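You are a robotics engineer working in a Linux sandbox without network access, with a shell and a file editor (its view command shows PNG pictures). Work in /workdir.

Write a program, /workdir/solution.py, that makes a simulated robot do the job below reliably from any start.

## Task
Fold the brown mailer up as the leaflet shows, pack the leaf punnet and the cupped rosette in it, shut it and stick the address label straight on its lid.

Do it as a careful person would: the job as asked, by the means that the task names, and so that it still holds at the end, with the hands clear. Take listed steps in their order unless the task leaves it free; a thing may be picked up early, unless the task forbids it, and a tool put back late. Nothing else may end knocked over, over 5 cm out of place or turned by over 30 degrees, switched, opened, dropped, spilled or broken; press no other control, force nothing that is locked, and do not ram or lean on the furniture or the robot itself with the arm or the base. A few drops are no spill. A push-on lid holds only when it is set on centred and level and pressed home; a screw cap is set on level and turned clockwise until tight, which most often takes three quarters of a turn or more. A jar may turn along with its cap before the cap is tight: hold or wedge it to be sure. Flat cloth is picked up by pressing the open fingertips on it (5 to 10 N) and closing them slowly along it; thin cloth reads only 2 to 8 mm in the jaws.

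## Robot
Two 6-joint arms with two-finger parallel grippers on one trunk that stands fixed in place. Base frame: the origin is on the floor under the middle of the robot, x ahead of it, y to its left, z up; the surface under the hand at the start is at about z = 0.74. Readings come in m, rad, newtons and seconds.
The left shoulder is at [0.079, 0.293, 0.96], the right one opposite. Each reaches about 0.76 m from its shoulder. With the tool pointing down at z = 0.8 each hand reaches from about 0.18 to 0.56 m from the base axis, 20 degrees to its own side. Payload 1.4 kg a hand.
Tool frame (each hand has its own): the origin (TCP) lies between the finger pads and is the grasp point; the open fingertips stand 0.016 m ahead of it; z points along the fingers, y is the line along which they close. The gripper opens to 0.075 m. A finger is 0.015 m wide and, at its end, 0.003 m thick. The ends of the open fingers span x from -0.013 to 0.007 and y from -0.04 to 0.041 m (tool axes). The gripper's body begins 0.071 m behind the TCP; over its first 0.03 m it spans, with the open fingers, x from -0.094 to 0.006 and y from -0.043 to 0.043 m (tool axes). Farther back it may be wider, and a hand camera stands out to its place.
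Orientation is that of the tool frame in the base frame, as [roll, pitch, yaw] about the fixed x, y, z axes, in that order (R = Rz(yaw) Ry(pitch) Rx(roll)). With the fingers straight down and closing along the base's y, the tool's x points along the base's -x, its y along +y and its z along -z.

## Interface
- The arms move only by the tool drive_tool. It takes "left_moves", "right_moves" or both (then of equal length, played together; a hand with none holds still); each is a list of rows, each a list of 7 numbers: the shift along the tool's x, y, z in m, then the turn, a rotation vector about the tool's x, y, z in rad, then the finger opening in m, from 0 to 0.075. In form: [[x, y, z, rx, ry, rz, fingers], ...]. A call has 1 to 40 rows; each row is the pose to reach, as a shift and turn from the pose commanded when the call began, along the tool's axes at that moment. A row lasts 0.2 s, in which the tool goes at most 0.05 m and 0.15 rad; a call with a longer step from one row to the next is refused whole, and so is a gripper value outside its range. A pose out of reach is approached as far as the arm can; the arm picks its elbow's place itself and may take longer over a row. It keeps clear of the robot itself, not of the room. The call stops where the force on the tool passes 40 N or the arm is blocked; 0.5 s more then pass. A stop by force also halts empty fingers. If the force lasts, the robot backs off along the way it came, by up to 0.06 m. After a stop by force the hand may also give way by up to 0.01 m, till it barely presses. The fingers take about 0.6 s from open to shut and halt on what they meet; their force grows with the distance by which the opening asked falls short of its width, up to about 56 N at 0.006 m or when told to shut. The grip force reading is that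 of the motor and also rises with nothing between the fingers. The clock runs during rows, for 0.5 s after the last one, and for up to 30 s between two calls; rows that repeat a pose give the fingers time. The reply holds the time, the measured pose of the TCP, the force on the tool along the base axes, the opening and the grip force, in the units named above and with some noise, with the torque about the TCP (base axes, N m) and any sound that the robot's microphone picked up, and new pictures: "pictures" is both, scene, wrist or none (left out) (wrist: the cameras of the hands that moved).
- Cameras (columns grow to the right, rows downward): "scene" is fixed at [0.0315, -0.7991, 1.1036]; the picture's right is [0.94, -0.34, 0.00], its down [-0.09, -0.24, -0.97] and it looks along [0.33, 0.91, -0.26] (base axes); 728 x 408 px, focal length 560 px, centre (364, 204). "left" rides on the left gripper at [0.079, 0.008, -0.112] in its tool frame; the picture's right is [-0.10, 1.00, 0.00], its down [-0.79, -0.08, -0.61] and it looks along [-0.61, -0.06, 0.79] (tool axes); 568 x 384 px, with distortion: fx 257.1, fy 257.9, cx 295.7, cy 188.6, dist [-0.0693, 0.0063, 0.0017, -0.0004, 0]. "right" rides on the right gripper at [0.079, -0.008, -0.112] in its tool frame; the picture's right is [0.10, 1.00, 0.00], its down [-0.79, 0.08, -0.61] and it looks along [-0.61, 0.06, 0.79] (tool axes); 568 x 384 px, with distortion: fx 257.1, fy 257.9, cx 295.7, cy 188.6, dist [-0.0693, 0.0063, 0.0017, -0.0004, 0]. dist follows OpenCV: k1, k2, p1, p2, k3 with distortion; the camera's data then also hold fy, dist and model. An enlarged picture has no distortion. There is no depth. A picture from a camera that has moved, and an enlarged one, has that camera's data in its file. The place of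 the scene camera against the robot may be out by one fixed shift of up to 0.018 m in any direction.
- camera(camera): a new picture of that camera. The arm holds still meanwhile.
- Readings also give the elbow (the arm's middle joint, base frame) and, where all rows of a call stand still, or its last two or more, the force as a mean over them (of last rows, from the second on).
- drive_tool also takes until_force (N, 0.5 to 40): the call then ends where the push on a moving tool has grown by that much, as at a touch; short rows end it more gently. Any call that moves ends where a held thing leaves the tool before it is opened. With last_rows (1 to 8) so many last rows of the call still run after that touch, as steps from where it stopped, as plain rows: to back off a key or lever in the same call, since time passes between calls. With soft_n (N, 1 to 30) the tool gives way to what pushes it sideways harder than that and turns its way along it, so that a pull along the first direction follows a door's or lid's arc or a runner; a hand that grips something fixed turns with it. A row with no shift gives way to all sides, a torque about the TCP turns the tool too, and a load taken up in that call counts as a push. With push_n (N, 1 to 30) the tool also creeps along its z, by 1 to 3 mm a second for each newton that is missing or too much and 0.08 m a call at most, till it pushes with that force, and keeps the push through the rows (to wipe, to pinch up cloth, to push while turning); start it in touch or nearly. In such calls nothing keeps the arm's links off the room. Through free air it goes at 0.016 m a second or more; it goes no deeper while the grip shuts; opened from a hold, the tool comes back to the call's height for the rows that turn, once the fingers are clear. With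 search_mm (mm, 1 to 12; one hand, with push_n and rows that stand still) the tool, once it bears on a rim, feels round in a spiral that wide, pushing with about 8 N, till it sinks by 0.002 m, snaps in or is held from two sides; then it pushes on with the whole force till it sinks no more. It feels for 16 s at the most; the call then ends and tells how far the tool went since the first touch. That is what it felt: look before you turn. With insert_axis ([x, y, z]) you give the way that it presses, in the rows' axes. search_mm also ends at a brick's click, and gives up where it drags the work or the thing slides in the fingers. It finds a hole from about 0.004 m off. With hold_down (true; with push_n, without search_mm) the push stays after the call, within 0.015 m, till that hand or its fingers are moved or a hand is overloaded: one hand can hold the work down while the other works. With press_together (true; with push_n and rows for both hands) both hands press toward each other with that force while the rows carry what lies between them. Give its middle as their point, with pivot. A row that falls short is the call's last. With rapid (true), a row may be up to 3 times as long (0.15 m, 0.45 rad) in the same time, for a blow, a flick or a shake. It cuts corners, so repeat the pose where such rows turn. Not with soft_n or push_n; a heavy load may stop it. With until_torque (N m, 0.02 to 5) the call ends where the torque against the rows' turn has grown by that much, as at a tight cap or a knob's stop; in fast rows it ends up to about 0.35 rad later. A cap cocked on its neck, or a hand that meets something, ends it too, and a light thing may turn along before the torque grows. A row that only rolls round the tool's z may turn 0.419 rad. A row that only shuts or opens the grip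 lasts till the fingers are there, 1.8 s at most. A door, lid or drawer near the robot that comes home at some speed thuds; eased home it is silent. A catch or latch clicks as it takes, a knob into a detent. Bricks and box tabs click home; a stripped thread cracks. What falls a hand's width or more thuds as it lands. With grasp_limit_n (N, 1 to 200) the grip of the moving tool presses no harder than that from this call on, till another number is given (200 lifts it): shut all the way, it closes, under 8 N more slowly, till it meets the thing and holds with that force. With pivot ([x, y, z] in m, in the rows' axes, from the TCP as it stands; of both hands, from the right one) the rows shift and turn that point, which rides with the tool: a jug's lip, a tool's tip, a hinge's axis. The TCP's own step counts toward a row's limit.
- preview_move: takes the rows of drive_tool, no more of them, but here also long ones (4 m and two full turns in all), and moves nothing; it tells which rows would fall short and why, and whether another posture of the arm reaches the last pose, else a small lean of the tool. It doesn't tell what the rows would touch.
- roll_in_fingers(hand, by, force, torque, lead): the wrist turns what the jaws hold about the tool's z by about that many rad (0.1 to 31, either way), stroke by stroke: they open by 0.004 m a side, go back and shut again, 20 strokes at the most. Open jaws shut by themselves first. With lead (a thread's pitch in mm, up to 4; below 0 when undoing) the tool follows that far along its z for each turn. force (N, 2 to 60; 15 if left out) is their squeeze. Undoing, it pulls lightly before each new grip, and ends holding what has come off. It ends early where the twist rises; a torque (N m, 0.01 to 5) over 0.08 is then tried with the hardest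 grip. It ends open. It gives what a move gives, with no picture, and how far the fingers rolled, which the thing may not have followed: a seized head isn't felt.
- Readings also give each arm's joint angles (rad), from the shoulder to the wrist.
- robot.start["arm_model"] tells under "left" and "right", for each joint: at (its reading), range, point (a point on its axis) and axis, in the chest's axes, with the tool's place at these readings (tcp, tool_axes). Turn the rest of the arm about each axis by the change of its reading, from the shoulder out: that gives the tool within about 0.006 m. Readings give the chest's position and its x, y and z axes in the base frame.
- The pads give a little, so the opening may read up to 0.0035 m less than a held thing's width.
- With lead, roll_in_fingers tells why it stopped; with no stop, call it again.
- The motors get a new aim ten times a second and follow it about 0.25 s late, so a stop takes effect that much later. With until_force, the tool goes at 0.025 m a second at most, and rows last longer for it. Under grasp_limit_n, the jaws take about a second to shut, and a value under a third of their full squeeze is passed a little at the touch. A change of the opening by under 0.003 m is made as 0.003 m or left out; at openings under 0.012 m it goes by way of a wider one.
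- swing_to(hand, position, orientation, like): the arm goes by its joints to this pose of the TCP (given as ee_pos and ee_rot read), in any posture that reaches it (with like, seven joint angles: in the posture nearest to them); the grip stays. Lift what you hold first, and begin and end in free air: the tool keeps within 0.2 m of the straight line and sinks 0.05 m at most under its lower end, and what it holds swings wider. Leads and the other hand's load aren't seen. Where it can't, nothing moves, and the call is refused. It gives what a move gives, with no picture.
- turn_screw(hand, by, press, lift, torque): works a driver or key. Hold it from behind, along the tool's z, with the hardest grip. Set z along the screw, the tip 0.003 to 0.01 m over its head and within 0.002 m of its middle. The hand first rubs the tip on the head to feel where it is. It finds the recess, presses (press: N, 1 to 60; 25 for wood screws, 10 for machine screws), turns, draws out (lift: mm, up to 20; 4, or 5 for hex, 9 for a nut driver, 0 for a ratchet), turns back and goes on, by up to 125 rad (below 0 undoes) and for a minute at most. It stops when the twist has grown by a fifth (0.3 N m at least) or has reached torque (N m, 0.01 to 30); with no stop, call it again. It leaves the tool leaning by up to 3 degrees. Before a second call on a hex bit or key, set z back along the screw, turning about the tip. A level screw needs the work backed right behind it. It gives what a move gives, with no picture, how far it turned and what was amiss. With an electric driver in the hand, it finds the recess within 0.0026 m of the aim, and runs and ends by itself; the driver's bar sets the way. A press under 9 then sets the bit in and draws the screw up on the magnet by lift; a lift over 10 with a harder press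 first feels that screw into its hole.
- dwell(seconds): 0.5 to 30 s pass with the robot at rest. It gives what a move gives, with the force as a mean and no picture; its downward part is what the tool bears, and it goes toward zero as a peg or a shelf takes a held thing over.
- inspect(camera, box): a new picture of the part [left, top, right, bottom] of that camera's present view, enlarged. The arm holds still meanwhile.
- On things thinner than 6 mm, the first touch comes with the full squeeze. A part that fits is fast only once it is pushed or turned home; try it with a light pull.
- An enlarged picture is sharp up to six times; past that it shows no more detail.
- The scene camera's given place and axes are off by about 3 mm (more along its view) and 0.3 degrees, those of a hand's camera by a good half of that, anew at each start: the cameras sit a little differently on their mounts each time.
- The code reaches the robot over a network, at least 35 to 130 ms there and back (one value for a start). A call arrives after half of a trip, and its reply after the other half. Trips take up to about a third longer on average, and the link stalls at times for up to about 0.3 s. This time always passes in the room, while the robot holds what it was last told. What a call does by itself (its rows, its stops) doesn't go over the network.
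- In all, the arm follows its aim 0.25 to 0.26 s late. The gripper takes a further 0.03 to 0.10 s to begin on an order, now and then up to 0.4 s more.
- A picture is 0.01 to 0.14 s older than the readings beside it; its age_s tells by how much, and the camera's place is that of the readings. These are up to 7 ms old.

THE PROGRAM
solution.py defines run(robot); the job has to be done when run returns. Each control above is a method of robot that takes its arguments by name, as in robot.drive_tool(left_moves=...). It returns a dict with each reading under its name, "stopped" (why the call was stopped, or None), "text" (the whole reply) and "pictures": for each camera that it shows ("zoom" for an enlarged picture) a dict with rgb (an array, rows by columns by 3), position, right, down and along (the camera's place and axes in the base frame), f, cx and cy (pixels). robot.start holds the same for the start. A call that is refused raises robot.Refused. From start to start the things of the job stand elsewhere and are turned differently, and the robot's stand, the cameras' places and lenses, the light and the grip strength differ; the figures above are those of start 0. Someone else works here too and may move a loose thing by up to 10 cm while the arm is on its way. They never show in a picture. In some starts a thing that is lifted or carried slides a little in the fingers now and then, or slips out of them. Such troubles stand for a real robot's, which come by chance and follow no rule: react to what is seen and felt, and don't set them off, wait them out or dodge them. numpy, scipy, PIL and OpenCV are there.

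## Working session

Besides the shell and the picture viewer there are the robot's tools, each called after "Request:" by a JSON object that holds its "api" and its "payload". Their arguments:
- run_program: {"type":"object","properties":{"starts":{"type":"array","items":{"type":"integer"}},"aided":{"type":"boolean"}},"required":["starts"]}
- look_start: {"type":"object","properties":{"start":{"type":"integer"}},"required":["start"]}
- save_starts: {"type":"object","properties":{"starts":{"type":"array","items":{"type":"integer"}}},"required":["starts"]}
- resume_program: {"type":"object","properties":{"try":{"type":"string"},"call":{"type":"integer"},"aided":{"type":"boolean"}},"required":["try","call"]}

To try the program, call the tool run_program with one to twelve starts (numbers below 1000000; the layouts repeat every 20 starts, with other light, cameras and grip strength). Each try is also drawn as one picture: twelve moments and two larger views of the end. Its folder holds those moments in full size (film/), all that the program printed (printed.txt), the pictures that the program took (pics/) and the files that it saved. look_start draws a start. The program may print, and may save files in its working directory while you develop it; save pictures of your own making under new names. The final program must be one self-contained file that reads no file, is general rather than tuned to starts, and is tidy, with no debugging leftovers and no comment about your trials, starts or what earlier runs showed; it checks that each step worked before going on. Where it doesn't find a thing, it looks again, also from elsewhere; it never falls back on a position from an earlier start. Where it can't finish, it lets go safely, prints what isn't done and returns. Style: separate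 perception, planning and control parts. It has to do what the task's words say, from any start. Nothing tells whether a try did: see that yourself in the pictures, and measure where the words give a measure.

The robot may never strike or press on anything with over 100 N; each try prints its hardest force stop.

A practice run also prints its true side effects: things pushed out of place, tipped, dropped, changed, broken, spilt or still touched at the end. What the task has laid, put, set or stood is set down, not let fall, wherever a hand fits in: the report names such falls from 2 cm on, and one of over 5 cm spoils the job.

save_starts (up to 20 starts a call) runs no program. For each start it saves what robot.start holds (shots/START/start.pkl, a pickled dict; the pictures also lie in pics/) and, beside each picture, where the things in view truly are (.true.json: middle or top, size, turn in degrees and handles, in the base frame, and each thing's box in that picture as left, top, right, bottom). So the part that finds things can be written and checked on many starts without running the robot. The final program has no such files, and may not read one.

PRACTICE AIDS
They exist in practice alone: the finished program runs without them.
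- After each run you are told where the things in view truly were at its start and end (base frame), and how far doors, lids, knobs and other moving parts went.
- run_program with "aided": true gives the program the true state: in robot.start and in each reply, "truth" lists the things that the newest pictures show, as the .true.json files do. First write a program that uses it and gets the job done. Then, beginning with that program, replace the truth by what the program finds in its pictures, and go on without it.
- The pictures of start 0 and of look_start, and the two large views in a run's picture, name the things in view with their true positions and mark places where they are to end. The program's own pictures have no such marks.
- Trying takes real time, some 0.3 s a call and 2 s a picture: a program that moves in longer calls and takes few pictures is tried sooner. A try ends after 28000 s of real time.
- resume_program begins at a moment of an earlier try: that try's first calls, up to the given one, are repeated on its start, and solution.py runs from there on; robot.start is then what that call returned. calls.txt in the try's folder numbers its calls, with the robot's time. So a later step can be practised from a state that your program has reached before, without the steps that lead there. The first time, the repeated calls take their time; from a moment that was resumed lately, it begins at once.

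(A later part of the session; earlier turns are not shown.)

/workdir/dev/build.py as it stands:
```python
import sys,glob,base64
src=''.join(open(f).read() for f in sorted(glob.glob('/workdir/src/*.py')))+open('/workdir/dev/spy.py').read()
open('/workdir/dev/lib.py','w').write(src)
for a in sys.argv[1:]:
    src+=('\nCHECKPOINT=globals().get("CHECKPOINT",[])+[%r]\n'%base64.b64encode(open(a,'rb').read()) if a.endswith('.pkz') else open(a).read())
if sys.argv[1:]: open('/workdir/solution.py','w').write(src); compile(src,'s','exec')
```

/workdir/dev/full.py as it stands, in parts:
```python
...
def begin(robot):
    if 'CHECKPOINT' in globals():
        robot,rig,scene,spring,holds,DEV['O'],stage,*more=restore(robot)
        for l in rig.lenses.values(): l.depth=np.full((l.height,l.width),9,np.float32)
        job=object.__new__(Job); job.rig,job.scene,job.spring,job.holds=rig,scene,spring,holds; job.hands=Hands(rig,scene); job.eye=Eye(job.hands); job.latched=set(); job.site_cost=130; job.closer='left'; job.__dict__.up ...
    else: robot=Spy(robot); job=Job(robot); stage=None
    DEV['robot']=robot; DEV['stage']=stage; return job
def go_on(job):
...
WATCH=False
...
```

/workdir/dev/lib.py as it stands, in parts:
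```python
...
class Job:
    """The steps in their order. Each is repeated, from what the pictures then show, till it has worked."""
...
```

```bash
cd /workdir/dev; cat r1.py; cat r2.py; cat full.py
```

```text
USE_TRUTH=False; WATCH=1
USE_TRUTH=False; WATCH=0
class Enough(Exception): pass
def peek(s,side,txt):
    r=s.rig.robot; r.seen={}; a=s.rig[side]; w,g,F=a.width,a.squeeze,s.rig.reply[side+'_contact_force']
    complete(s.rig,side,s.mailer,[side+' top',side+' inner']); t=truly(r,s.mailer)
    say('   #%d'%r.calls,txt,'w%.1f g%.0f'%(w*1000,g),F,'tip',apply(inv(t.pose),a.tip())*1000,shown(t,r))
def trial(s,side,_):
    arm,across=s.rig[side],s.mailer.pose[:3,0]; clicks=s.rig.clicks
    astride=shift(across*(across@arm.lag()))@arm.goal; w0=arm.width
    peek(s,side,'flat')
    for short,force in((0.4,16),(1.0,22),(1.6,28),(2.2,30),(1.6,32)):
        s.rig.grip(side,w0+0.004,rows=3,grasp_limit_n=200)
        s.hands.move(side,shift(0.004*Z)@astride)
        s.rig.grip(side,w0-short*MM,rows=5); say('  short',short,'w%.1f g%.0f'%(arm.width*1000,arm.squeeze))
        with contextlib.suppress(Trouble): s.hands.move(side,shift(-0.01*Z)@astride,speed=0.015,push=-force*Z)
        peek(s,side,'down %d'%force)
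        s.hands.press(side,0); peek(s,side,'eased')
        if s.rig.clicks>clicks: break
    raise Enough()
def run(robot):
    job=begin(robot)
    Job.stroke_down=trial
    go_on(job)

import traceback,time as _time
USE_TRUTH=True; STOP_AFTER=None; DEV={'O':np.eye(4)}
TN={'label':'address label','board':'small brown potting board','punnet':'leaf punnet','rosette':'cupped rosette'}
def lean_pic(p):
    p=copy.copy(p); p.depth=p.depth.astype(np.float16); return p
def truly(robot,M):
    O=DEV['O']; t=true_mailer(robot.seen,M.placed(inv(O)@M.pose)); return t.placed(O@t.pose)
def differ(M,t,names):
    d=untwist(inv(t.pose)@M.pose); k={v:SHORT[n] for n,v in LONG.items()}
    a={k[n]:(M.angles[n]-t.angles[n])/DEG for n in names}
    bad=np.linalg.norm(d[:2])>.004 or abs(d[5])>2*DEG or any(abs(x)>(7 if n[1:] not in('t','i') else 14) for n,x in a.items())
    return bad,'%.1f %.1f %.1f %.1f° '%(*d[:3]*1000,d[5]/DEG)+' '.join(f'{n}{x:+.0f}' for n,x in a.items() if abs(x)>2.5)
_best=best_fit
def best_fit(*a): DEV['tracker']=t=_best(*a); DEV['targs']=a; return t
def complete(rig,hand,M,names,most=2):
    r=rig.robot; tried=set()
    for n in names:
        for cam in (hand,'scene'):
            if most and n not in [LONG.get(k) for k in r.seen] and 'truth' in r.start:
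                c=rig.camera(cam); at=c.project(apply(M.poses()[n],np.r_[CENTRE[n],0]*MM))
                if 0<at[0]<c.width and 0<at[1]<c.height:
                    at=np.clip(at,[50,34],[c.width-50,c.height-34]); r.inspect(camera=cam,box=[int(x) for x in (*(at-[50,34]),*(at+[50,34]))]); most-=1
def shown(M,r):
    seen={SHORT[n] for n in r.seen if n in SHORT}; return re.sub(r'(\w+)=',lambda m:m[1]+('=' if m[1] in seen else '?'),show(M))
_track=Eye.track
def track(s,hand,spreads,*a,**k):
    r=s.rig.robot; r.seen={}; err=None; DEV['tracker']=None
    try: _track(s,hand,spreads,*a,**k)
    except Trouble as e: err=e
    tr=DEV['tracker']
    if tr is None: raise err
    complete(s.rig,hand,tr.mailer,tr.loose)
    t=truly(r,tr.mailer) if r.seen else None
    bad,txt=differ(tr.mailer,t,[LONG[n] for n in r.seen if n in LONG]) if t else (False,'')
    say(f"  #{r.calls} track {hand[0]}{len(tr.maps)} s={tr.support():.2f}",shown(t,r) if t else show(tr.mailer),'|',txt,'BAD'*int(bad),err or '',goods(r,t) if t else '')
    pics,*rest=DEV['targs']; keep(f'tr_{r.calls:04d}',([lean_pic(p) for p in pics],*rest,t,list(r.seen)))
    if t and USE_TRUTH and (bad or err): s.scene.mailer=t
    elif err: raise err
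Eye.track=track
_search=Look.search
def search(s,pictures,frame,reach,turn):
    T,rating=_search(s,pictures,frame,reach,turn); r=DEV['robot']; n=next(k for k,v in LOOKS.items() if v is s); t=r.truth.get(TN.get(n.replace('loose ','')))
    e=' err %.1f %.1f %.1f°'%(*(T[:2,3]-apply(DEV['O'],t['centre'])[:2])*1000,wrap(yaw_of(T)-t['yaw']*DEG)/DEG) if t else ''
    say(f'  #{r.calls} look {n} {reach[0]:.2f} r={rating:.2f} (%.0f %.0f %.0f)'%(*T[:2,3]*1000,yaw_of(T)/DEG)+e)
    keep(f'lk_{r.calls:04d}',(n,[lean_pic(p) for p in pictures],frame,reach,turn,t,DEV['O'])); return T,rating
Look.search=search
_psc=Eye.place_scene_camera
def psc(s):
    r=s.rig.robot; _psc(s); M=s.scene.mailer
    if r.seen:
        DEV['O']=np.eye(4); DEV['O']=M.site()@inv(truly(r,M).site()); say(f'  #{r.calls} blank',show(M),'offset',(M.pose[:2,3]-apply(inv(DEV['O']),M.pose[:3,3])[:2])*1000,'%.1f°'%(yaw_of(DEV['O'])/DEG),len(s.sightings),len(s.blanks))
Eye.place_scene_camera=psc
_follow=Hands.follow
def follow(s,stroke,*a,**k):
    if k.get('parts',slice(None)).start is None: say(f'  #{s.rig.robot.calls} {stroke.hand} stroke on {stroke.rows[-1][1].panel} cost %.1f'%stroke.cost,why(s,stroke) if stroke.cost>12 else '')
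    _follow(s,stroke,*a,**k)
def why(s,S):
    J=s.judge(S.hand); worst={}
    for T,k in S.rows[::2]:
        for n,c in J.parts(T[None],k.span(),k.slabs(),k.strain()).items(): worst[n]=max(worst.get(n,0),c[0])
    return {n:round(float(c)) for n,c in worst.items() if c>2}
Hands.follow=follow
_site=Job.site_for
def site_for(s,*a):
    T,c=_site(s,*a); say('  site (%.0f %.0f %.0f) %.1f'%(*T[:2,3]*1000,yaw_of(T)/DEG,c)); return T,c
Job.site_for=site_for
def save(job,name):
    rig=copy.copy(job.rig); rig.lenses={n:copy.copy(l) for n,l in rig.lenses.items()}
    for l in rig.lenses.values(): l.rgb=l.depth=None
    r=job.rig.robot; keep(f'ck_{r.calls:04d}',(r.calls,(rig,job.scene,job.spring,job.holds,DEV['O'],DEV['stage'],{k:v for k,v in job.__dict__.items() if k not in('rig','scene','spring','holds','hands','eye')}))); say(f'#{r.calls} {name} t={job.rig.reply["time"]:.0f}')
def stepped(name):
    f=getattr(Job,name)
    def g(s,*a):
        save(s,name+' '+' '.join(x for x in a if isinstance(x,str)))
        try: return f(s,*a)
        except Trouble as e: say('  TROUBLE',e); raise
    setattr(Job,name,g)
for _n in 'scoop lift_back sweep set_back set_ear lift_flap roll put_in straighten_lid set_wing bend_flap tuck_flap stick_label fold_sides pack knock'.split(): stepped(_n)
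_note=Spring.note
def note(s,name,top,rest): say('  spring %s top %.0f rest %.1f share %.3f'%(name,top,rest,rest/(top-9))); _note(s,name,top,rest)
Spring.note=note
def begin(robot):
    if 'CHECKPOINT' in globals():
        robot,rig,scene,spring,holds,DEV['O'],stage,*more=restore(robot)
        for l in rig.lenses.values(): l.depth=np.full((l.height,l.width),9,np.float32)
        job=object.__new__(Job); job.rig,job.scene,job.spring,job.holds=rig,scene,spring,holds; job.hands=Hands(rig,scene); job.eye=Eye(job.hands); job.latched=set(); job.site_cost=130; job.closer='left'; job.__dict__.update(*more)
    else: robot=Spy(robot); job=Job(robot); stage=None
    DEV['robot']=robot; DEV['stage']=stage; return job
def go_on(job):
    stages=job.stages(); names=list(stages); t0=_time.time()
    try:
        for n in names[names.index(DEV['stage']) if DEV['stage'] else 0:]:
            DEV['stage']=n; stages[n]()
            if n==STOP_AFTER: break
        print('done',DEV['stage'])
    except Exception as e:
        print('FAILED in',DEV['stage'],repr(e)); say(traceback.format_exc()[-900:] if not isinstance(e,Trouble) else '')
    save(job,'end real %.0f'%(_time.time()-t0))
def run(robot): go_on(begin(robot))
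WATCH=False
def spot(rig,M):
    r=rig.robot
    if DEV['stage'] in('folding the wings','shutting the lid') and TN['punnet'] not in r.seen and 'truth' in r.start:
        c=rig.camera('scene'); at=np.clip(c.project(apply(M.pose,[.028,0,.01])),[62,36],[c.width-62,c.height-36]); r.inspect(camera='scene',box=[int(x) for x in (*(at-[61,35]),*(at+[61,35]))])
def goods(r,t):
    P={n[0]:apply(inv(t.pose)@DEV['O'],r.seen[TN[n]]['centre'])*1000 for n in GOODS if TN[n] in r.seen}
    return ' '.join('%s(%.0f,%.0f,%.0f)'%(n,*p) for n,p in P.items() if abs(p[0])<90)
def follow2(s,stroke,approach=True,parts=slice(None),**o):
    if not WATCH: return follow(s,stroke,approach,parts=parts,**o)
    r=s.rig.robot; P=stroke.parts(); idx=list(range(len(P)))[parts]
    for j in idx:
        (follow if j==0 else _follow)(s,stroke,approach and j==idx[0],parts=slice(j or None,j+1),**o); k=P[j][-1][1]; a=s.rig[stroke.hand]
        r.seen={}; complete(s.rig,stroke.hand,k.mailer,[k.panel if k.panel!='base' else 'front']); r.camera(camera=stroke.hand) if WATCH>2 else 0; r.camera(camera='scene') if WATCH>1 or not r.seen else 0; spot(s.rig,k.mailer); t=truly(r,k.mailer)
        f3=lambda v:'%.0f,%.0f,%.0f'%tuple(v*1000); say('     #%d'%r.calls,f3(apply(inv(t.poses()[k.panel])@a.tool(),k.tool)),'/',f3(k.point),'lag',f3(a.lag()@t.pose[:3,:3]),'w%.0f'%(a.width*1000),shown(t,r),goods(r,t))
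Hands.follow=follow2

_flat=Job.flatten
def flat(s,side):
    a=s.mailer.pose[:3,3]; c=s.rig.robot.calls
    try: _flat(s,side)
    finally: say('  flat w%.1f moved %.1f calls %d'%(s.rig[side].width*1000,(s.mailer.pose[:3,3]-a)@s.mailer.pose[:3,0]*1000,s.rig.robot.calls-c))
Job.flatten=flat
_bring=Job.bring
def bring(s,hand,site,*a):
    say('  #%d bring %s (%.0f %.0f %.0f)'%(s.rig.robot.calls,hand,*site[:2,3]*1000,yaw_of(site)/DEG)); _bring(s,hand,site,*a)
Job.bring=bring
```

```bash
cd /workdir/dev; cat > r2.py <<'EOF'
USE_TRUTH=False; WATCH=3
class Enough(Exception): pass
def run(robot):
    job=begin(robot)
    _rs=roll_side
    def rs(m,side):
        keys=_rs(m,side)
        for k in keys[2:]: k.stop=True
        return keys
    globals()['roll_side']=rs
    def stop(s,side): raise Enough()
    Job.flatten=stop
    go_on(job)
EOF
python3 build.py full.py r2.py ../runs/123_start65/ck_0272.pkz; sed -n 1,60p ../src/e_stroke.py
```

```text
# ======================================================================
# Planning: strokes of a hand on the mailer
# ======================================================================

def orientation_grid(leans=90, rolls=24, widest=66 * DEG):
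    """Evenly spread orientations of a tool that points more or less down."""
    k = np.arange(leans)
    by, toward = np.arccos(1 - (1 - np.cos(widest)) * k / (leans - 1)), k * np.pi * (3 - np.sqrt(5))
    leaned = rot_z(toward) @ rot_y(by) @ rot_z(-toward)
    return (leaned[:, None] @ rot_z(np.arange(rolls) * 2 * np.pi / rolls) @ DOWN).reshape(-1, 3, 3)


ANY_WAY = orientation_grid()
NO_ARM = np.array([[0, 0, 0, 0.001]])
TABLE = (shift([0.5, 0.0, TABLE_TOP - 0.1]), cuboid(2.0, 2.0, 0.2))


def shortage(have, want, scale):
    return (np.maximum(want - have, 0) / scale) ** 2


class Key:
    """A moment of a stroke: a point of the tool lies at a point of a panel and pushes.

    Lengths are in mm and forces in N, along the axes of the flat blank; `ways` are the tool's allowed orientations
    in the level frame of the mailer, and `later_push` is a downward push that is to follow at this pose.
    """

    def __init__(self, mailer, panel, point, push=(0, 0, 0), opening=0, ways=ANY_WAY, tool=(0, 0, 0), rows=1,
                 stop=False, rigid=False, wait=0, settle=False, insist=False, later_push=0):
        self.mailer, self.panel, self.rows, self.rigid = mailer, panel, rows, rigid
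        self.stop, self.wait, self.settle, self.insist = stop or settle or insist or wait > 0, wait, settle, insist
        self.point, self.push = np.array(point) * MM, np.array(push, float)
        self.opening, self.tool = opening * MM, TIP + np.array(tool) * MM
        self.ways = rot_z(yaw_of(mailer.pose)) @ np.reshape(ways, (-1, 3, 3))
        self.reached, self.later_cost, self.later_push = False, 0, later_push

    def place(self):
        return apply(self.mailer.poses()[self.panel], self.point)

    def force(self):
        return self.mailer.poses()[self.panel][:3, :3] @ self.push

    def span(self):
        """The opening with which the hand is rated: what is held between the jaws is not in their way."""
        return max(self.opening, 0.022 * self.rigid)

    def poses(self):
        return tip_pose(self.ways, self.place(), self.tool)

    def strain(self):
        return self.force() - self.later_push * Z

    def cost(self, judge):
        return np.zeros(1) if self.reached else judge.cost(self.poses(), self.span(), self.slabs(), self.strain()) + self.later_cost

    def slabs(self):
        """The panels as obstacles. Those being touched are thickened on their far side, so nothing goes through."""
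```

Request:
{"api": "resume_program", "payload": {"try": "123_start65", "call": 272, "aided": true}}

```text
start 65: the program ran to its end; ended at 961 s after 94 calls; force stops 0; side effects: post box front is still touched; post box left side is still touched; post box left inner is still touched; picture: runs/124_start65/film.png
truly, at the start (base frame, m): brown mailer middle [0.255, -0.011, 0.741], turned -82.0 degrees; leaf punnet middle [0.49, 0.351, 0.76], turned 130.0 degrees; brown mailer inside top [0.259, -0.011, 0.743], turned -82.0 degrees; cupped rosette middle [0.413, 0.287, 0.763], turned 130.0 degrees; address label middle [0.351, -0.38, 0.815], turned -96.0 degrees; brown mailer right back ear middle [0.348, -0.1, 0.741], turned to 0.0 degrees (shut 90.0, open 0.0); brown mailer right outer wall middle [0.272, -0.125, 0.741], turned to -0.0 degrees (shut 90.0, open 0.0); brown mailer right wall top middle [0.277, -0.16, 0.741], turned to -0.0 degrees (shut 90.0, open 0.0); brown mailer left back ear middle [0.318, 0.1, 0.741], turned to 0.0 degrees (shut 90.0, open 0.0); brown mailer left lid wing middle [0.399, 0.106, 0.741], turned to 0.0 degrees (shut 90.0, open 0.0); brown mailer right inner wall middle [0.281, -0.193, 0.741], turned to -0.0 degrees (shut 90.0, open 0.0); brown mailer back wall middle [0.335, 0.0, 0.741], turned to -0.0 degrees (shut 90.0, open 0.0); brown mailer right lid wing middle [0.426, -0.082, 0.741], turned to 0.0 degrees (shut 90.0, open 0.0); brown mailer left inner wall middle [0.228, 0.171, 0.741], turned to -0.0 degrees (shut 90.0, open 0.0); brown mailer right front ear middle [0.191, -0.123, 0.741], turned to -0.0 degrees (shut 90.0, open 0.0); brown mailer left wall top middle [0.233, 0.137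, 0.741], turned to -0.0 degrees (shut 90.0, open 0.0)
truly, at the end (base frame, m): brown mailer middle [0.411, -0.015, 0.741], turned -75.0 degrees; leaf punnet middle [0.49, 0.351, 0.76], turned 130.0 degrees; brown mailer inside top [0.415, -0.014, 0.743], turned -75.0 degrees; cupped rosette middle [0.413, 0.287, 0.763], turned 130.0 degrees; address label middle [0.351, -0.38, 0.815], turned -96.0 degrees; brown mailer left front ear middle [0.364, 0.055, 0.772], turned to 89.4 degrees (shut 90.0, open 0.0); brown mailer left inner wall middle [0.393, 0.054, 0.776], turned to 89.4 degrees (shut 90.0, open 0.0); brown mailer left outer wall middle [0.39, 0.066, 0.773], turned to 89.1 degrees (shut 90.0, open 0.0); brown mailer left wall top middle [0.39, 0.063, 0.805], turned to 79.5 degrees (shut 90.0, open 0.0); brown mailer left back ear middle [0.418, 0.069, 0.772], turned to 89.3 degrees (shut 90.0, open 0.0); brown mailer front wall middle [0.363, -0.028, 0.773], turned to 89.5 degrees (shut 90.0, open 0.0); brown mailer right front ear middle [0.389, -0.126, 0.771], turned to -1.3 degrees (shut 90.0, open 0.0); brown mailer back wall middle [0.459, -0.003, 0.773], turned to 88.3 degrees (shut 90.0, open 0.0); brown mailer left lid wing middle [0.436, 0.089, 0.851], turned to 0.2 degrees (shut 90.0, open 0.0); brown mailer right outer wall middle [0.44, -0.127, 0.742], turned to 0.9 degrees (shut 90.0, open 0.0); brown mailer right lid wing middle [0.484, -0.094, 0.851], turned to 1.2 degrees (shut 90.0, open 0.0)
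truly, parts that move: brown mailer right back ear turns from 90 (shut) to 0 (open) degrees: 0 at the start, -29.3 to 0.4 on the way, -13.7 at the end; brown mailer right outer wall turns from 90 (shut) to 0 (open) degrees: -0 at the start, -0 to 4.6 on the way, 0.9 at the end; brown mailer right wall top turns from 90 (shut) to 0 (open) degrees: -0 at the start, -0.4 to 0.1 on the way, -0.3 at the end; brown mailer left back ear turns from 90 (shut) to 0 (open) degrees: 0 at the start, -29.3 to 167.7 on the way, 89.3 at the end; brown mailer left lid wing turns from 90 (shut) to 0 (open) degrees: 0 at the start, -8.7 to 0.3 on the way, 0.2 at the end; brown mailer right inner wall turns from 90 (shut) to 0 (open) degrees: -0 at the start, -0 to 0.5 on the way, 0.3 at the end; brown mailer back wall turns from 90 (shut) to 0 (open) degrees: -0 at the start, -0 to 148.7 on the way, 88.3 at the end; brown mailer right lid wing turns from 90 (shut) to 0 (open) degrees: 0 at the start, 0 to 11.9 on the way, 1.2 at the end
FAILED in folding the sides Enough()
```

```bash
cd /workdir/dev; cat ../runs/124_start65/dev.txt | cut -c1-220; ls ../runs/124_start65/pics | tr '\n' ' '
```

```text
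#272 fold_sides  t=817
  site (403 -20 -75) 0.1
  site (428 -0 -75) 4.5
  site (403 40 -100) 18.4
  site (415 40 -105) 9.8
#275 roll left t=824
  site (428 -0 -75) 4.5
  #275 bring right (428 -0 -75)
  #276 right stroke on base cost 0.5 
     #284 45,-60,51 / 48,-49,33 lag -7,17,18 w5 F=73 B=81 lo?29 lfe=97 lbe=89 rbe=-14 (419 -17 -0 -68.2) 
  #296 track l3 s=0.51 F=90 B=81 lo?29 lfe=97 lbe?89 rbe=-14 (411 -16 0 -75.5) | 1.1 6.9 -1.0 -0.2°  BAD  
  #296 left stroke on back cost 1.1 
     #305 -67,143,-17 / -68,142,-10 lag -0,-1,1 w0 F=90 B=81 lo=27 lfe?98 lbe=89 rbe=-14 (411 -15 0 -75.6) 
     #310 -66,136,-13 / -68,142,-3 lag 0,5,2 w0 F=93 B=93 L=4 lo=27 lfe=97 lbe=89 rbe?-13 (411 -15 3 -75.4) tilt u0 v-3 
     #314 -96,179,-39 / -100,175,-30 lag 2,1,5 w0 F=90 B=89 lo?29 lfe?98 lbe=89 rbe=-14 (411 -15 -0 -75.4) 
  #317 track l2 s=0.53 F=90 B=89 lo?28 lfe=97 lbe?89 rbe=-14 (411 -15 -0 -75.3) | 0.5 6.5 -0.5 -0.1°  BAD  
  #317 left stroke on left inner cost 4.5 
     #328 -199,-15,-17 / -200,-20,-12 lag -1,-1,-2 w0 F=90 B=89 lo=28 lfe=97 lbe?89 rbe=-14 (411 -15 0 -75.3) 
     #332 -196,-6,-7 / -195,-12,-4 lag 1,-1,3 w0 F=90 B=89 lo=60 lt=5 li=4 lfe=97 lbe=89 rbe?-13 (411 -15 0 -75.4) 
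     #336 -200,-8,-5 / -191,-8,-3 lag 9,-6,9 w0 F=90 B=89 lo=90 lt=7 li=6 lfe=97 lbe=90 rbe?-13 (411 -15 -0 -75.4) 
     #340 -205,-6,-5 / -191,-8,-3 lag 13,-4,10 w0 F=90 B?89 lo=90 lt=20 li=13 lfe=97 lbe=90 rbe?-13 (411 -16 0 -75.4) 
     #344 -211,-7,-6 / -192,-8,-3 lag 17,-5,8 w66 F=90 B=89 lo=90 lt=31 li=13 lfe=97 lbe=90 rbe?-13 (411 -16 -0 -75.4) 
     #348 -210,-7,-6 / -195,-8,-3 lag 12,-5,6 w66 F=90 B=89 lo=90 lt=53 li=14 lfe=97 lbe=90 rbe?-13 (411 -16 -0 -75.4) 
     #352 -210,-7,-7 / -198,-8,-3 lag 5,-6,2 w66 F=90 B=88 lo=84 lt=88 li=12 lfe=97 lbe=89 rbe?-13 (411 -16 0 -75.4) 
     #356 -207,-7,-6 / -198,-6,-3 lag 4,-7,5 w60 F=90 B=88 lo=84 lt=70 li=54 lfe=97 lbe=89 rbe?-13 (411 -15 0 -75.4) 
     #360 -195,-4,-5 / -198,-5,-3 lag -4,-5,-0 w36 F=90 B=88 lo=89 lt=96 li=65 lfe=89 lbe=89 rbe?-13 (411 -15 -0 -75.2) 
  !! 361 stopped in row 5 (left hand): the held thing left the tool; the commanded pose is now the measured one []
     #365 -195,-2,-4 / -197,-5,-2 lag 4,-4,4 w18 F=89 B=88 lt=79 rbe?-13 (411 -15 -0 -75.2) 
Traceback (most recent call last):
  File "solution.py", line 3329, in go_on
    DEV['stage']=n; stages[n]()
                    ~~~~~~~~~^^
  File "solution.py", line 3311, in g
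    try: return f(s,*a)
                ~^^^^^^
  File "solution.py", line 2768, in fold_sides
    self.repeat(f"the {side} wall", lambda: side in self.latched, partial(self.roll, side), side_parts(side))
    ~~~~~~~~~~~^^^^^^^^^^^^^^^^^^^^^^^^^^^^^^^^^^^^^^^^^^^^^^^^^^^^^^^^^^^^^^^^^^^^^^^^^^^^^^^^^^^^^^^^^^^^^^
  File "solution.py", line 2559, in repeat
    step()
    ~~~~^^
  File "solution.py", line 3311, in g
    try: return f(s,*a)
                ~^^^^^^
  File "solution.py", line 2843, in roll
    self.flatten(side)
    ~~~~~~~~~~~~^^^^^^
  File "solution.py", line 3373, in stop
    def stop(s,side): raise Enough()
                      ^^^^^^^^^^^^^^
<run_path>.Enough

#366 end real 415 t=961
317_zoom.json 317_zoom.png 329_zoom.json 329_zoom.png 330_right.json 330_right.png 331_scene.json 331_scene.png 340_zoom.json 340_zoom.png 341_zoom.json 341_zoom.png 343_zoom.json 343_zoom.png 350_zoom.json 350_zoom.png 351_left.json 351_left.png 352_scene.json 352_scene.png 355_zoom.json 355_zoom.png 356_left.json 356_left.png 357_scene.json 357_scene.png 359_zoom.json 359_zoom.png 360_left.json 360_left.png 361_scene.json 361_scene.png 363_zoom.json 363_zoom.png 364_zoom.json 364_zoom.png 373_zoom.json 373_zoom.png 374_left.json 374_left.png 375_scene.json 375_scene.png 377_zoom.json 377_zoom.png 378_left.json 378_left.png 379_scene.json 379_scene.png 381_zoom.json 381_zoom.png 382_left.json 382_left.png 383_scene.json 383_scene.png 385_zoom.json 385_zoom.png 386_left.json 386_left.png 387_scene.json 387_scene.png 389_zoom.json 389_zoom.png 390_left.json 390_left.png 391_scene.json 391_scene.png 393_zoom.json 393_zoom.png 394_left.json 394_left.png 395_scene.json 395_scene.png 397_zoom.json 397_zoom.png 398_left.json 398_left.png 399_scene.json 399_scene.png 401_zoom.json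 401_zoom.png 402_left.json 402_left.png 403_scene.json 403_scene.png 405_zoom.json 405_zoom.png 406_left.json 406_left.png 407_scene.json 407_scene.png 410_zoom.json 410_zoom.png 411_left.json 411_left.png 412_scene.json 412_scene.png 
```

```bash
cd /workdir/dev; cat lg.py | head -40; cat q39.py; sed -n '292,293p' ../runs/123_start65/log.txt | cut -c1-900; cat ../src/f_ctl.py | sed -n 1,175p
```

```text
import sys,re
# lg.py run a b : concise view of the calls a..b
t=open(f'/workdir/runs/{sys.argv[1]}/log.txt').read(); a,b=int(sys.argv[2]),int(sys.argv[3])
for m in re.finditer(r'^#(\d+) (.*?)(?=^#\d+ |\Z)',t,re.S|re.M):
    if a<=int(m[1])<=b:
        L=m[2].split('\n'); d=dict(l.split(': ',1) for l in L[1:] if ': ' in l)
        hs=[h for h in('left','right') if h+'_moves' in L[0] or len(sys.argv)>4]
        f=lambda k,s=1000:','.join('%.0f'%(x*s) for x in eval(d[k])) if k in d else ''
        print(m[1],L[0].replace('drive_tool ','').replace('_moves','').replace("'",'')[:50],*[f"| {h[0]} {f(h+'_ee_pos')} F {f(h+'_contact_force',1)} w{float(d.get(h+'_grip_width',0))*1000:.1f} g{d.get(h+'_grip_force')}" for h in hs],*[l[:90] for l in L[1:] if re.search('heard|stopped|short',l)])
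import re,sys,glob
for run in sys.argv[1:]:
  for d in sorted(glob.glob(f'/workdir/runs/{run}_start*')):
    t=open(d+'/dev.txt').read(); out=[]
    for blk in re.split(r'(?m)^(?=#\d+ )',t):
        m=re.match(r'#(\d+) (roll|lift_flap|straighten_lid) (\w)',blk)
        if not m: continue
        B=lambda l,k='B':(re.search(' '+k+r'[=?](-?\d+)',l) or [0,''])[1]
        out.append({'roll':'R','lift_flap':'\n   LF','straighten_lid':'SL'}[m[2]]+m[3]+m[1])
        for l in blk.splitlines():
            if 'bring' in l: out.append('br')
            elif 'stroke on back' in l: out.append('nudge')
            elif 'flat w' in l: out.append('f'+re.search(r'w(\S+)',l)[1]*(not re.search('w8',l)))
            elif 'click' in l: out.append('CLICK')
            elif 'TROUBLE' in l: out.append('!')
            elif 'track' in l: out.append('B'+B(l)+('L'+B(l,'L'))*bool(B(l,'L')))
    print(d[-2:],' '.join(out)[4:].replace('f f f','fff')[:420])
#23 drive_tool {'right_moves': 22}
time: 72.2

# ======================================================================
# Control
# ======================================================================

OPEN = 0.075
STIFFNESS = np.array([80.0, 80.0, 80.0, 10.0, 10.0, 10.0])
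FRICTION = np.array([0.38, 0.18, 0.39, 0.78, 0.78, 0.75]) * DEG
FRICTION_PER_TORQUE = np.array([0.0, 0.14, 0.12, 0.0, 0.0, 0.0]) * DEG
HABIT_SPREAD = np.r_[np.full(6, 0.25), np.full(6, 0.03), 0.07]


class Arm:
    """What is known of one arm, and the commands that make up for its friction."""

    def __init__(self, hand, reply):
        self.hand = hand
        self.calibration = Calibration(hand)
        self.commanded = read_pose(reply, hand)
        self.joints = inverse(hand, self.commanded)
        self.aim = self.joints.copy()
        self.sense = np.zeros(6)
        self.bias = np.zeros(6)
        self.push = np.zeros(3)
        self.habits, self.habit_slopes, self.lessons = np.zeros(13), np.zeros((6, 13)), []
        self.opening = self.width = reply[hand + "_grip_width"]
        self.goal = self.tool()

    def tool(self):
        """The true pose of the TCP."""
        return self.calibration.tool(self.joints, self.sense, self.load(self.joints, self.push))

    def load(self, q, push):
        """The torque that bends each joint."""
        return gravity_torque(self.hand, q) - push_torque(self.hand, q, push)

    def lead(self, q, push):
        """How far the commands must lie beyond the joints for a push."""
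        return push_torque(self.hand, q, push) * (1 / STIFFNESS + self.calibration.sag)

    def tip(self):
        return apply(self.tool(), TIP)

    def balls(self):
        return arm_balls(self.hand, inverse(self.hand, self.tool()), self.width)

    def recalibrate(self, calibration):
        self.calibration = calibration
        self.goal = calibration.tool(self.aim, 0)

    def lag(self):
        """How far the fingertips have stayed from where they were sent."""
        return self.tip() - apply(self.goal, TIP)

    def margin(self, T):
        """How far the joints' readings would be from their limits at a pose."""
        q = self.calibration.joints(T)
        return joint_margin(q - self.calibration.error(q, 0))

    def command_for(self, T, push):
        """The pose to command next so that the TCP truly goes to T and the fingertips push with that force."""
        q0 = self.calibration.joints(T)
        if joint_margin(q0) < -0.15:
            raise Trouble(f"the {self.hand} arm cannot reach that pose")
        aim = q0 - self.calibration.error(q0, 0)
        self.sense = np.clip(self.sense + (aim - self.aim) / 0.0015, -1, 1)
        self.aim, self.goal, self.push = aim, T, np.asarray(push, float)
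        friction = FRICTION + FRICTION_PER_TORQUE * np.abs(self.load(q0, self.push))
        droop = gravity_torque(self.hand, q0) / STIFFNESS
        self.habit_slopes = np.c_[np.diag(self.sense * friction), np.diag(-droop), -droop] * HABIT_SPREAD
        q = aim + self.sense * (friction + self.calibration.values[6:12]) + self.habit_slopes @ self.habits + self.bias
        q += self.lead(q0, self.push)
        return forward(self.hand, np.clip(q, JOINT_LOW + 0.004, JOINT_HIGH - 0.004))

    def shortfall(self):
        """By how much each joint's reading falls short of its aim."""
        return self.aim + self.sense * self.calibration.values[6:12] - self.joints

    def learn(self):
        """At rest in free air: refit how much more friction and droop this arm has than is usual."""
        needed = self.shortfall() + self.habit_slopes @ self.habits + self.bias
        if np.abs(self.shortfall()).max() < 2.5 * DEG:
            self.lessons.append(np.c_[self.habit_slopes, needed] / (0.25 * DEG))
            rows = np.vstack(self.lessons)
            self.habits = np.linalg.solve(rows[:, :-1].T @ rows[:, :-1] + np.eye(13), rows[:, :-1].T @ rows[:, -1])

    def trim(self, gain=1.0, limit=np.inf):
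        """Lean the commands on by what the joints fell short."""
        short = self.shortfall()
        short[np.abs(short) < 0.0012] = 0
        back = (short * self.sense < 0) | (np.abs(self.sense) < 1)
        self.sense = np.where(back & (short != 0), np.sign(short), self.sense)
        self.bias = np.clip(self.bias + gain * np.where(back, 0, short), -limit, limit)

    def start_afresh(self):
        """Take the measured pose as the commanded one, as the robot does after a stop."""
        self.commanded, self.aim = forward(self.hand, self.joints), self.joints.copy()
        self.sense, self.bias, self.push = np.zeros(6), np.zeros(6), np.zeros(3)
        self.goal = self.tool()

    def update(self, reply):
        self.joints = inverse(self.hand, read_pose(reply, self.hand))
        self.width, self.squeeze = reply[self.hand + "_grip_width"], reply[self.hand + "_grip_force"]


class Rig:
    """Moves the hands along true poses and takes pictures with true camera poses."""

    def __init__(self, robot):
        self.robot = robot
        self.arms = {h: Arm(h, robot.start) for h in HANDS}
        self.reply = robot.start
        self.lenses = {name: Picture(data) for name, data in robot.start["pictures"].items()}
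        self.mounts = {hand: inv(read_pose(robot.start, hand)) @ self.lenses[hand].pose for hand in HANDS}
        self.clicks = 0

    def __getitem__(self, hand):
        return self.arms[hand]

    def play(self, tracks, openings=None, pushes=None, carrying=False, **options):
        """Run one true pose a row for each hand in `tracks`; shorter tracks wait at their end."""
        count = max(len(track) for track in tracks.values())
        commands = {}
        for hand, track in tracks.items():
            arm = self.arms[hand]
            widths = (openings or {}).get(hand, arm.opening)
            widths = list(np.atleast_1d(widths))
            forces = list(np.atleast_2d((pushes or {}).get(hand, arm.push)))
            rows = zip(*((list(items) + [items[-1]] * count)[:count] for items in (track, forces, widths)))
            commands[hand] = [(arm.command_for(T, F), float(np.clip(w, 0, OPEN))) for T, F, w in rows]
        return self._drive(commands, carrying, options)

    def _drive(self, commands, carrying, options):
        while any(commands.values()):
            commands, moves = self._within_row_limits(commands), {}
            for hand, rows in commands.items():
                arm = self.arms[hand]
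                back = inv(arm.commanded)
                moves[hand + "_moves"] = [[*map(float, untwist(back @ T)), w] for T, w in rows[:40]]
                arm.commanded, arm.opening = rows[:40][-1]
            self._take(self.robot.drive_tool(**moves, **options))
            text, done = self.reply["text"], 40
            let_go = re.search(r"stopped in row (\d+).*left the tool", text)
            if let_go and not carrying:
                count = len(next(iter(commands.values())))
                done = min(int(let_go[1]), count - 1)
                for hand, arm in self.arms.items():
                    commands.setdefault(hand, [(arm.commanded, arm.opening)] * count)
                    arm.commanded = read_pose(self.reply, hand)
            elif self.reply["stopped"] or "short" in text:
                for hand in HANDS:
                    if self.reply["stopped"]:
                        self.arms[hand].start_afresh()
                    elif hand + " hand out of reach" in text:
                        self._anchor(hand)
                return False
            commands = {hand: rows[done:] for hand, rows in commands.items()}
        return True

    def _anchor(self, hand):
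        """After a row fell short the commanded pose is unknown: make it the measured one."""
        self.arms[hand].start_afresh()
        with contextlib.suppress(self.robot.Refused):
            self._take(self.robot.swing_to(hand=hand, position=self.reply[hand + "_ee_pos"], orientation=self.reply[hand + "_ee_rot"]))

    def _within_row_limits(self, commands):
        last = {h: self.arms[h].commanded for h in commands}
        split = {h: [] for h in commands}
        for rows in zip(*commands.values()):
            steps = [untwist(inv(last[h]) @ T) for h, (T, _) in zip(commands, rows)]
            parts = int(max(max(np.linalg.norm(s[:3]) / 0.047, np.linalg.norm(s[3:]) / 0.14) for s in steps)) + 1
            for h, (T, width) in zip(commands, rows):
                split[h] += [(blend(last[h], T, k / parts, np.zeros(3)), width) for k in range(1, parts + 1)]
                last[h] = T
        return split
```

```bash
cd /workdir/dev; cat q35.py | head -30; sed -n '/^#292 /,/^#293 /p' ../runs/123_start65/log.txt | cut -c1-200; sed -n 60,175p ../src/e_stroke.py
```

```text
exec(open('/workdir/dev/fake.py').read().split("if __name__")[0])
import glob
def jobof(f):
    c,(rig,scene,spring,holds,O,stage,more)=fetch(f)
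    job=object.__new__(Job); job.rig,job.scene,job.spring,job.holds=rig,scene,spring,holds; job.hands=Hands(rig,scene); job.__dict__.update(more); return job
if __name__=='__main__':
  for d in sorted(glob.glob('/workdir/runs/117_*')):
    L=[l for l in open(d+'/dev.txt') if re.match(r'#\d+ roll',l)]
    # first roll of the first side: take the first track line after it
    c,_,side=L[0].split()[:3]
    nxt=[l for l in open(d+'/dev.txt') if re.match(r'#\d+ ',l) and int(l.split()[0][1:])>int(c[1:])][0]
    job=jobof(d+'/ck_%04d.pkz'%int(nxt.split()[0][1:]))
    M=job.mailer.folded(back=80,**dict(zip(side_parts(side),(52,35,72))))
    out=[]
    for u,v in((66,132),(60,120),(55,104),(72,145),(76,170),(30,170)):
        s=SIDE[side]
        def key(angle,u,v,w,push=0,**o): return Key(M.folded(back=angle),"back",(s*u,v,w),(0,0,push),**o)
        K=[key(80,u+30,v+33,-30),key(80,u,v,-10),key(97,u,v,-3,2),key(88,u,v,-10),key(88,u+30,v+33,-30)]
        S=job.hands.plan(side,K); out.append('%.0f'%S.cost)
    print(d[-7:],side,'(%.0f %.0f %.0f)'%(*M.pose[:2,3]*1000,yaw_of(M.pose)/DEG),out)
#292 drive_tool {'left_moves': 17}
time: 863.2
left_ee_pos: [0.3594, 0.0489, 0.8582]
left_ee_rot: [-2.925, 0.473, -2.7]
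left_contact_force: [0.7, -2.9, -0.6]
left_moment: [0.05, 0.01, 0.03]
left_grip_width: 0.0656
left_grip_force: 0.3
left_joint angles: [0.747, 0.288, 0.0, 2.028, 0.428, 1.909, 1.068]
left_elbow: [0.1301, 0.2351, 1.2131]
right_ee_pos: [0.3832, -0.0982, 0.7926]
right_ee_rot: [3.105, 0.607, -1.198]
right_contact_force: [-1.6, -1.2, 23.0]
right_moment: [0.26, -0.01, 0.04]
right_grip_width: 0.0026
right_grip_force: 51.3
right_joint angles: [0.403, 0.634, 0.0, 1.789, 0.745, 0.963, -1.56]
right_elbow: [0.222, -0.2311, 1.1729]
left joints allow a turn about the tool's z of: [3.316, -0.873]
chest position: [-0.0003, -0.0001, 0.9601]
chest axes: [[1.0, 0.0, 0.0003], [0.0, 1.0, -0.0001], [-0.0003, 0.0001, 1.0]]
#293 drive_tool {'left_moves': 6}
        """The panels as obstacles. Those being touched are thickened on their far side, so nothing goes through."""
        slabs = self.mailer.boxes()
        if self.opening == 0 and abs(self.point[2]) > CARD / 3:
            for name in family(self.panel):
                if name == self.panel or abs(self.mailer.angles[name]) < 20 * DEG and self.panel != "base":
                    slabs[name] = slabs[name][0] @ shift(-np.sign(self.point[2]) * BACKING / 2 * Z), PANELS[name].thick_slab
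        return slabs

    def toward(self, other, t):
        """The moment a fraction t of the way to the other key."""
        between = copy.copy(other)
        between.mailer = self.mailer.toward(other.mailer, t)
        point = self.point if self.panel == other.panel else apply(inv(self.mailer.poses()[other.panel]), self.place())
        push = self.force() @ self.mailer.poses()[other.panel][:3, :3]
        between.point, between.push = point + t * (other.point - point), push + t * (other.push - push)
        between.opening = self.opening + t * (other.opening - self.opening)
        between.tool = self.tool + t * (other.tool - self.tool)
        between.stop = other.stop and t == 1
        return between


class Judge:
    """Rates poses of one hand: 0 is comfortable and clear of everything, a few is tight, 100 or more will not do."""

    def __init__(self, arm, things, other_arm):
        self.arm, self.other_arm = arm, other_arm
        self.things = Blocks(TRUNK | things)

    def parts(self, poses, opening, slabs, push=(0, 0, 0)):
        """The costs of each pose by cause; `slabs` are the panels, which only the fingertips may come near.

        The command for a push lies well beyond the pose, and has to keep off the robot's plinth too.
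        """
        q = inverse(self.arm.hand, poses)
        readings = q - self.arm.calibration.values[:6]
        margin = joint_margin(readings)
        costs = {"joints": shortage(margin, 0.3, 0.12) + 100 * (margin < 0.06),
                 "stretch": shortage(q[:, 2] - FOREARM_BEND, 1.1, 0.25)}
        live = np.flatnonzero(margin >= 0.06)
        if len(live) == 0:
            return costs
        balls = arm_balls(self.arm.hand, q[live], opening)
        tips = apply(poses[live], TIP + np.outer([-0.5, 0.5], Y) * opening)
        from_tips = np.linalg.norm(balls[:, :, None, :3] - tips[:, None], axis=3).min(2)
        padded = balls + np.clip(0.16 * from_tips - 5 * MM, -5 * MM, 8 * MM)[..., None] * [0, 0, 0, 1]
        panels = Blocks({"table": TABLE} | slabs)
        found = dict(zip(panels.names, shortage(panels.gaps(padded[:, :-5]), 0, 3 * MM)))
        gaps = self.things.gaps(balls[:, :-5])
        found |= zip(self.things.names, shortage(gaps, 15 * MM, 6 * MM) + 100 * (gaps < 2 * MM))
        gap = gap_between(balls, self.other_arm)
        found["other arm"] = shortage(gap, 35 * MM, 10 * MM) + 100 * (gap < 10 * MM)
        if np.linalg.norm(push) > 5:
            commanded = arm_balls(self.arm.hand, readings[live] + self.arm.lead(q[live], push), opening)
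            gap = Blocks({"plinth": PLINTH}).gaps(commanded[:, :-5])[0]
            found["command"] = shortage(gap, 8 * MM, 5 * MM) + 100 * (gap < -12 * MM)
        for name, cost in found.items():
            costs[name] = np.zeros(len(poses))
            costs[name][live] = cost
        return costs

    def cost(self, poses, opening, slabs, push=(0, 0, 0)):
        return sum(self.parts(poses, opening, slabs, push).values()) + 0.5 * (1 + poses[:, 2, 2])


class Stroke:
    """The rows of a stroke through its keys, with the tool turned the best way at each."""

    def __init__(self, judge, keys, step=0.008):
        self.hand = judge.arm.hand
        chosen, self.cost = self._best_ways(judge, keys)
        self.corners = list(zip(chosen, keys))
        self.rows = self.corners[:1]
        for A, B, a, b in zip(chosen, chosen[1:], keys, keys[1:]):
            way = 2 * np.linalg.norm(a.toward(b, 0.5).place() - a.place())
            turn = np.abs(inverse(self.hand, A) - inverse(self.hand, B)).max()
            count = max(b.rows, int(max(way / step, turn / 0.09) + 0.5))
            for t in np.arange(1, count + 1) / count:
                key = a.toward(b, t)
                self.rows.append((tip_pose(blend(A, B, t)[:3, :3], key.place(), key.tool), key))
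        self.cost += 100 * (judge.arm.margin(np.array([T for T, _ in self.rows])).min() < 0.01)

    def _best_ways(self, judge, keys, kept=250):
        layers, total, before, best = [], None, None, None
        for key in keys:
            poses, cost = key.poses(), key.cost(judge)
            best = best if key.rigid and layers else np.argsort(cost)[:kept]
            q, cost, parents = inverse(self.hand, poses[best]), cost[best], None
            if total is not None:
                moves = total + 2 * ((q[:, None] - before) ** 2).sum(2) + 1e4 * key.rigid * (1 - np.eye(len(q), len(before)))
                parents, cost = moves.argmin(1), cost + moves.min(1)
            layers.append((poses[best], parents))
            total, before = cost, q
        at, chosen = total.argmin(), []
        for poses, parents in layers[::-1]:
            chosen.insert(0, poses[at])
            at = None if parents is None else parents[at]
        return chosen, total.min()

    def samples(self, count):
        return [self.rows[int(k)] for k in np.linspace(0, len(self.rows) - 1, count)]

    def swept(self):
        """Balls that fill the room which the arm and the moving panels need."""
        arm = np.vstack([arm_balls(self.hand, inverse(self.hand, T), key.opening) for T, key in self.corners + self.samples(10)])
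        arm = arm[np.unique(np.round(arm / 0.014), axis=0, return_index=True)[1]]
        points = np.array([borders(key.mailer)[0, ::6] for _, key in self.samples(16)])
        moving = points[np.linalg.norm(points - points[0], axis=2) > 0.03]
        return np.vstack([arm, np.pad(moving, ((0, 0), (0, 1)), constant_values=-0.014)])

    def parts(self):
        """The rows from one stop to the next."""
        ends = [k + 1 for k, (_, key) in enumerate(self.rows[:-1]) if k and key.stop]
        return [self.rows[a:b] for a, b in zip([0] + ends, ends + [None])]


def swept(strokes):
```

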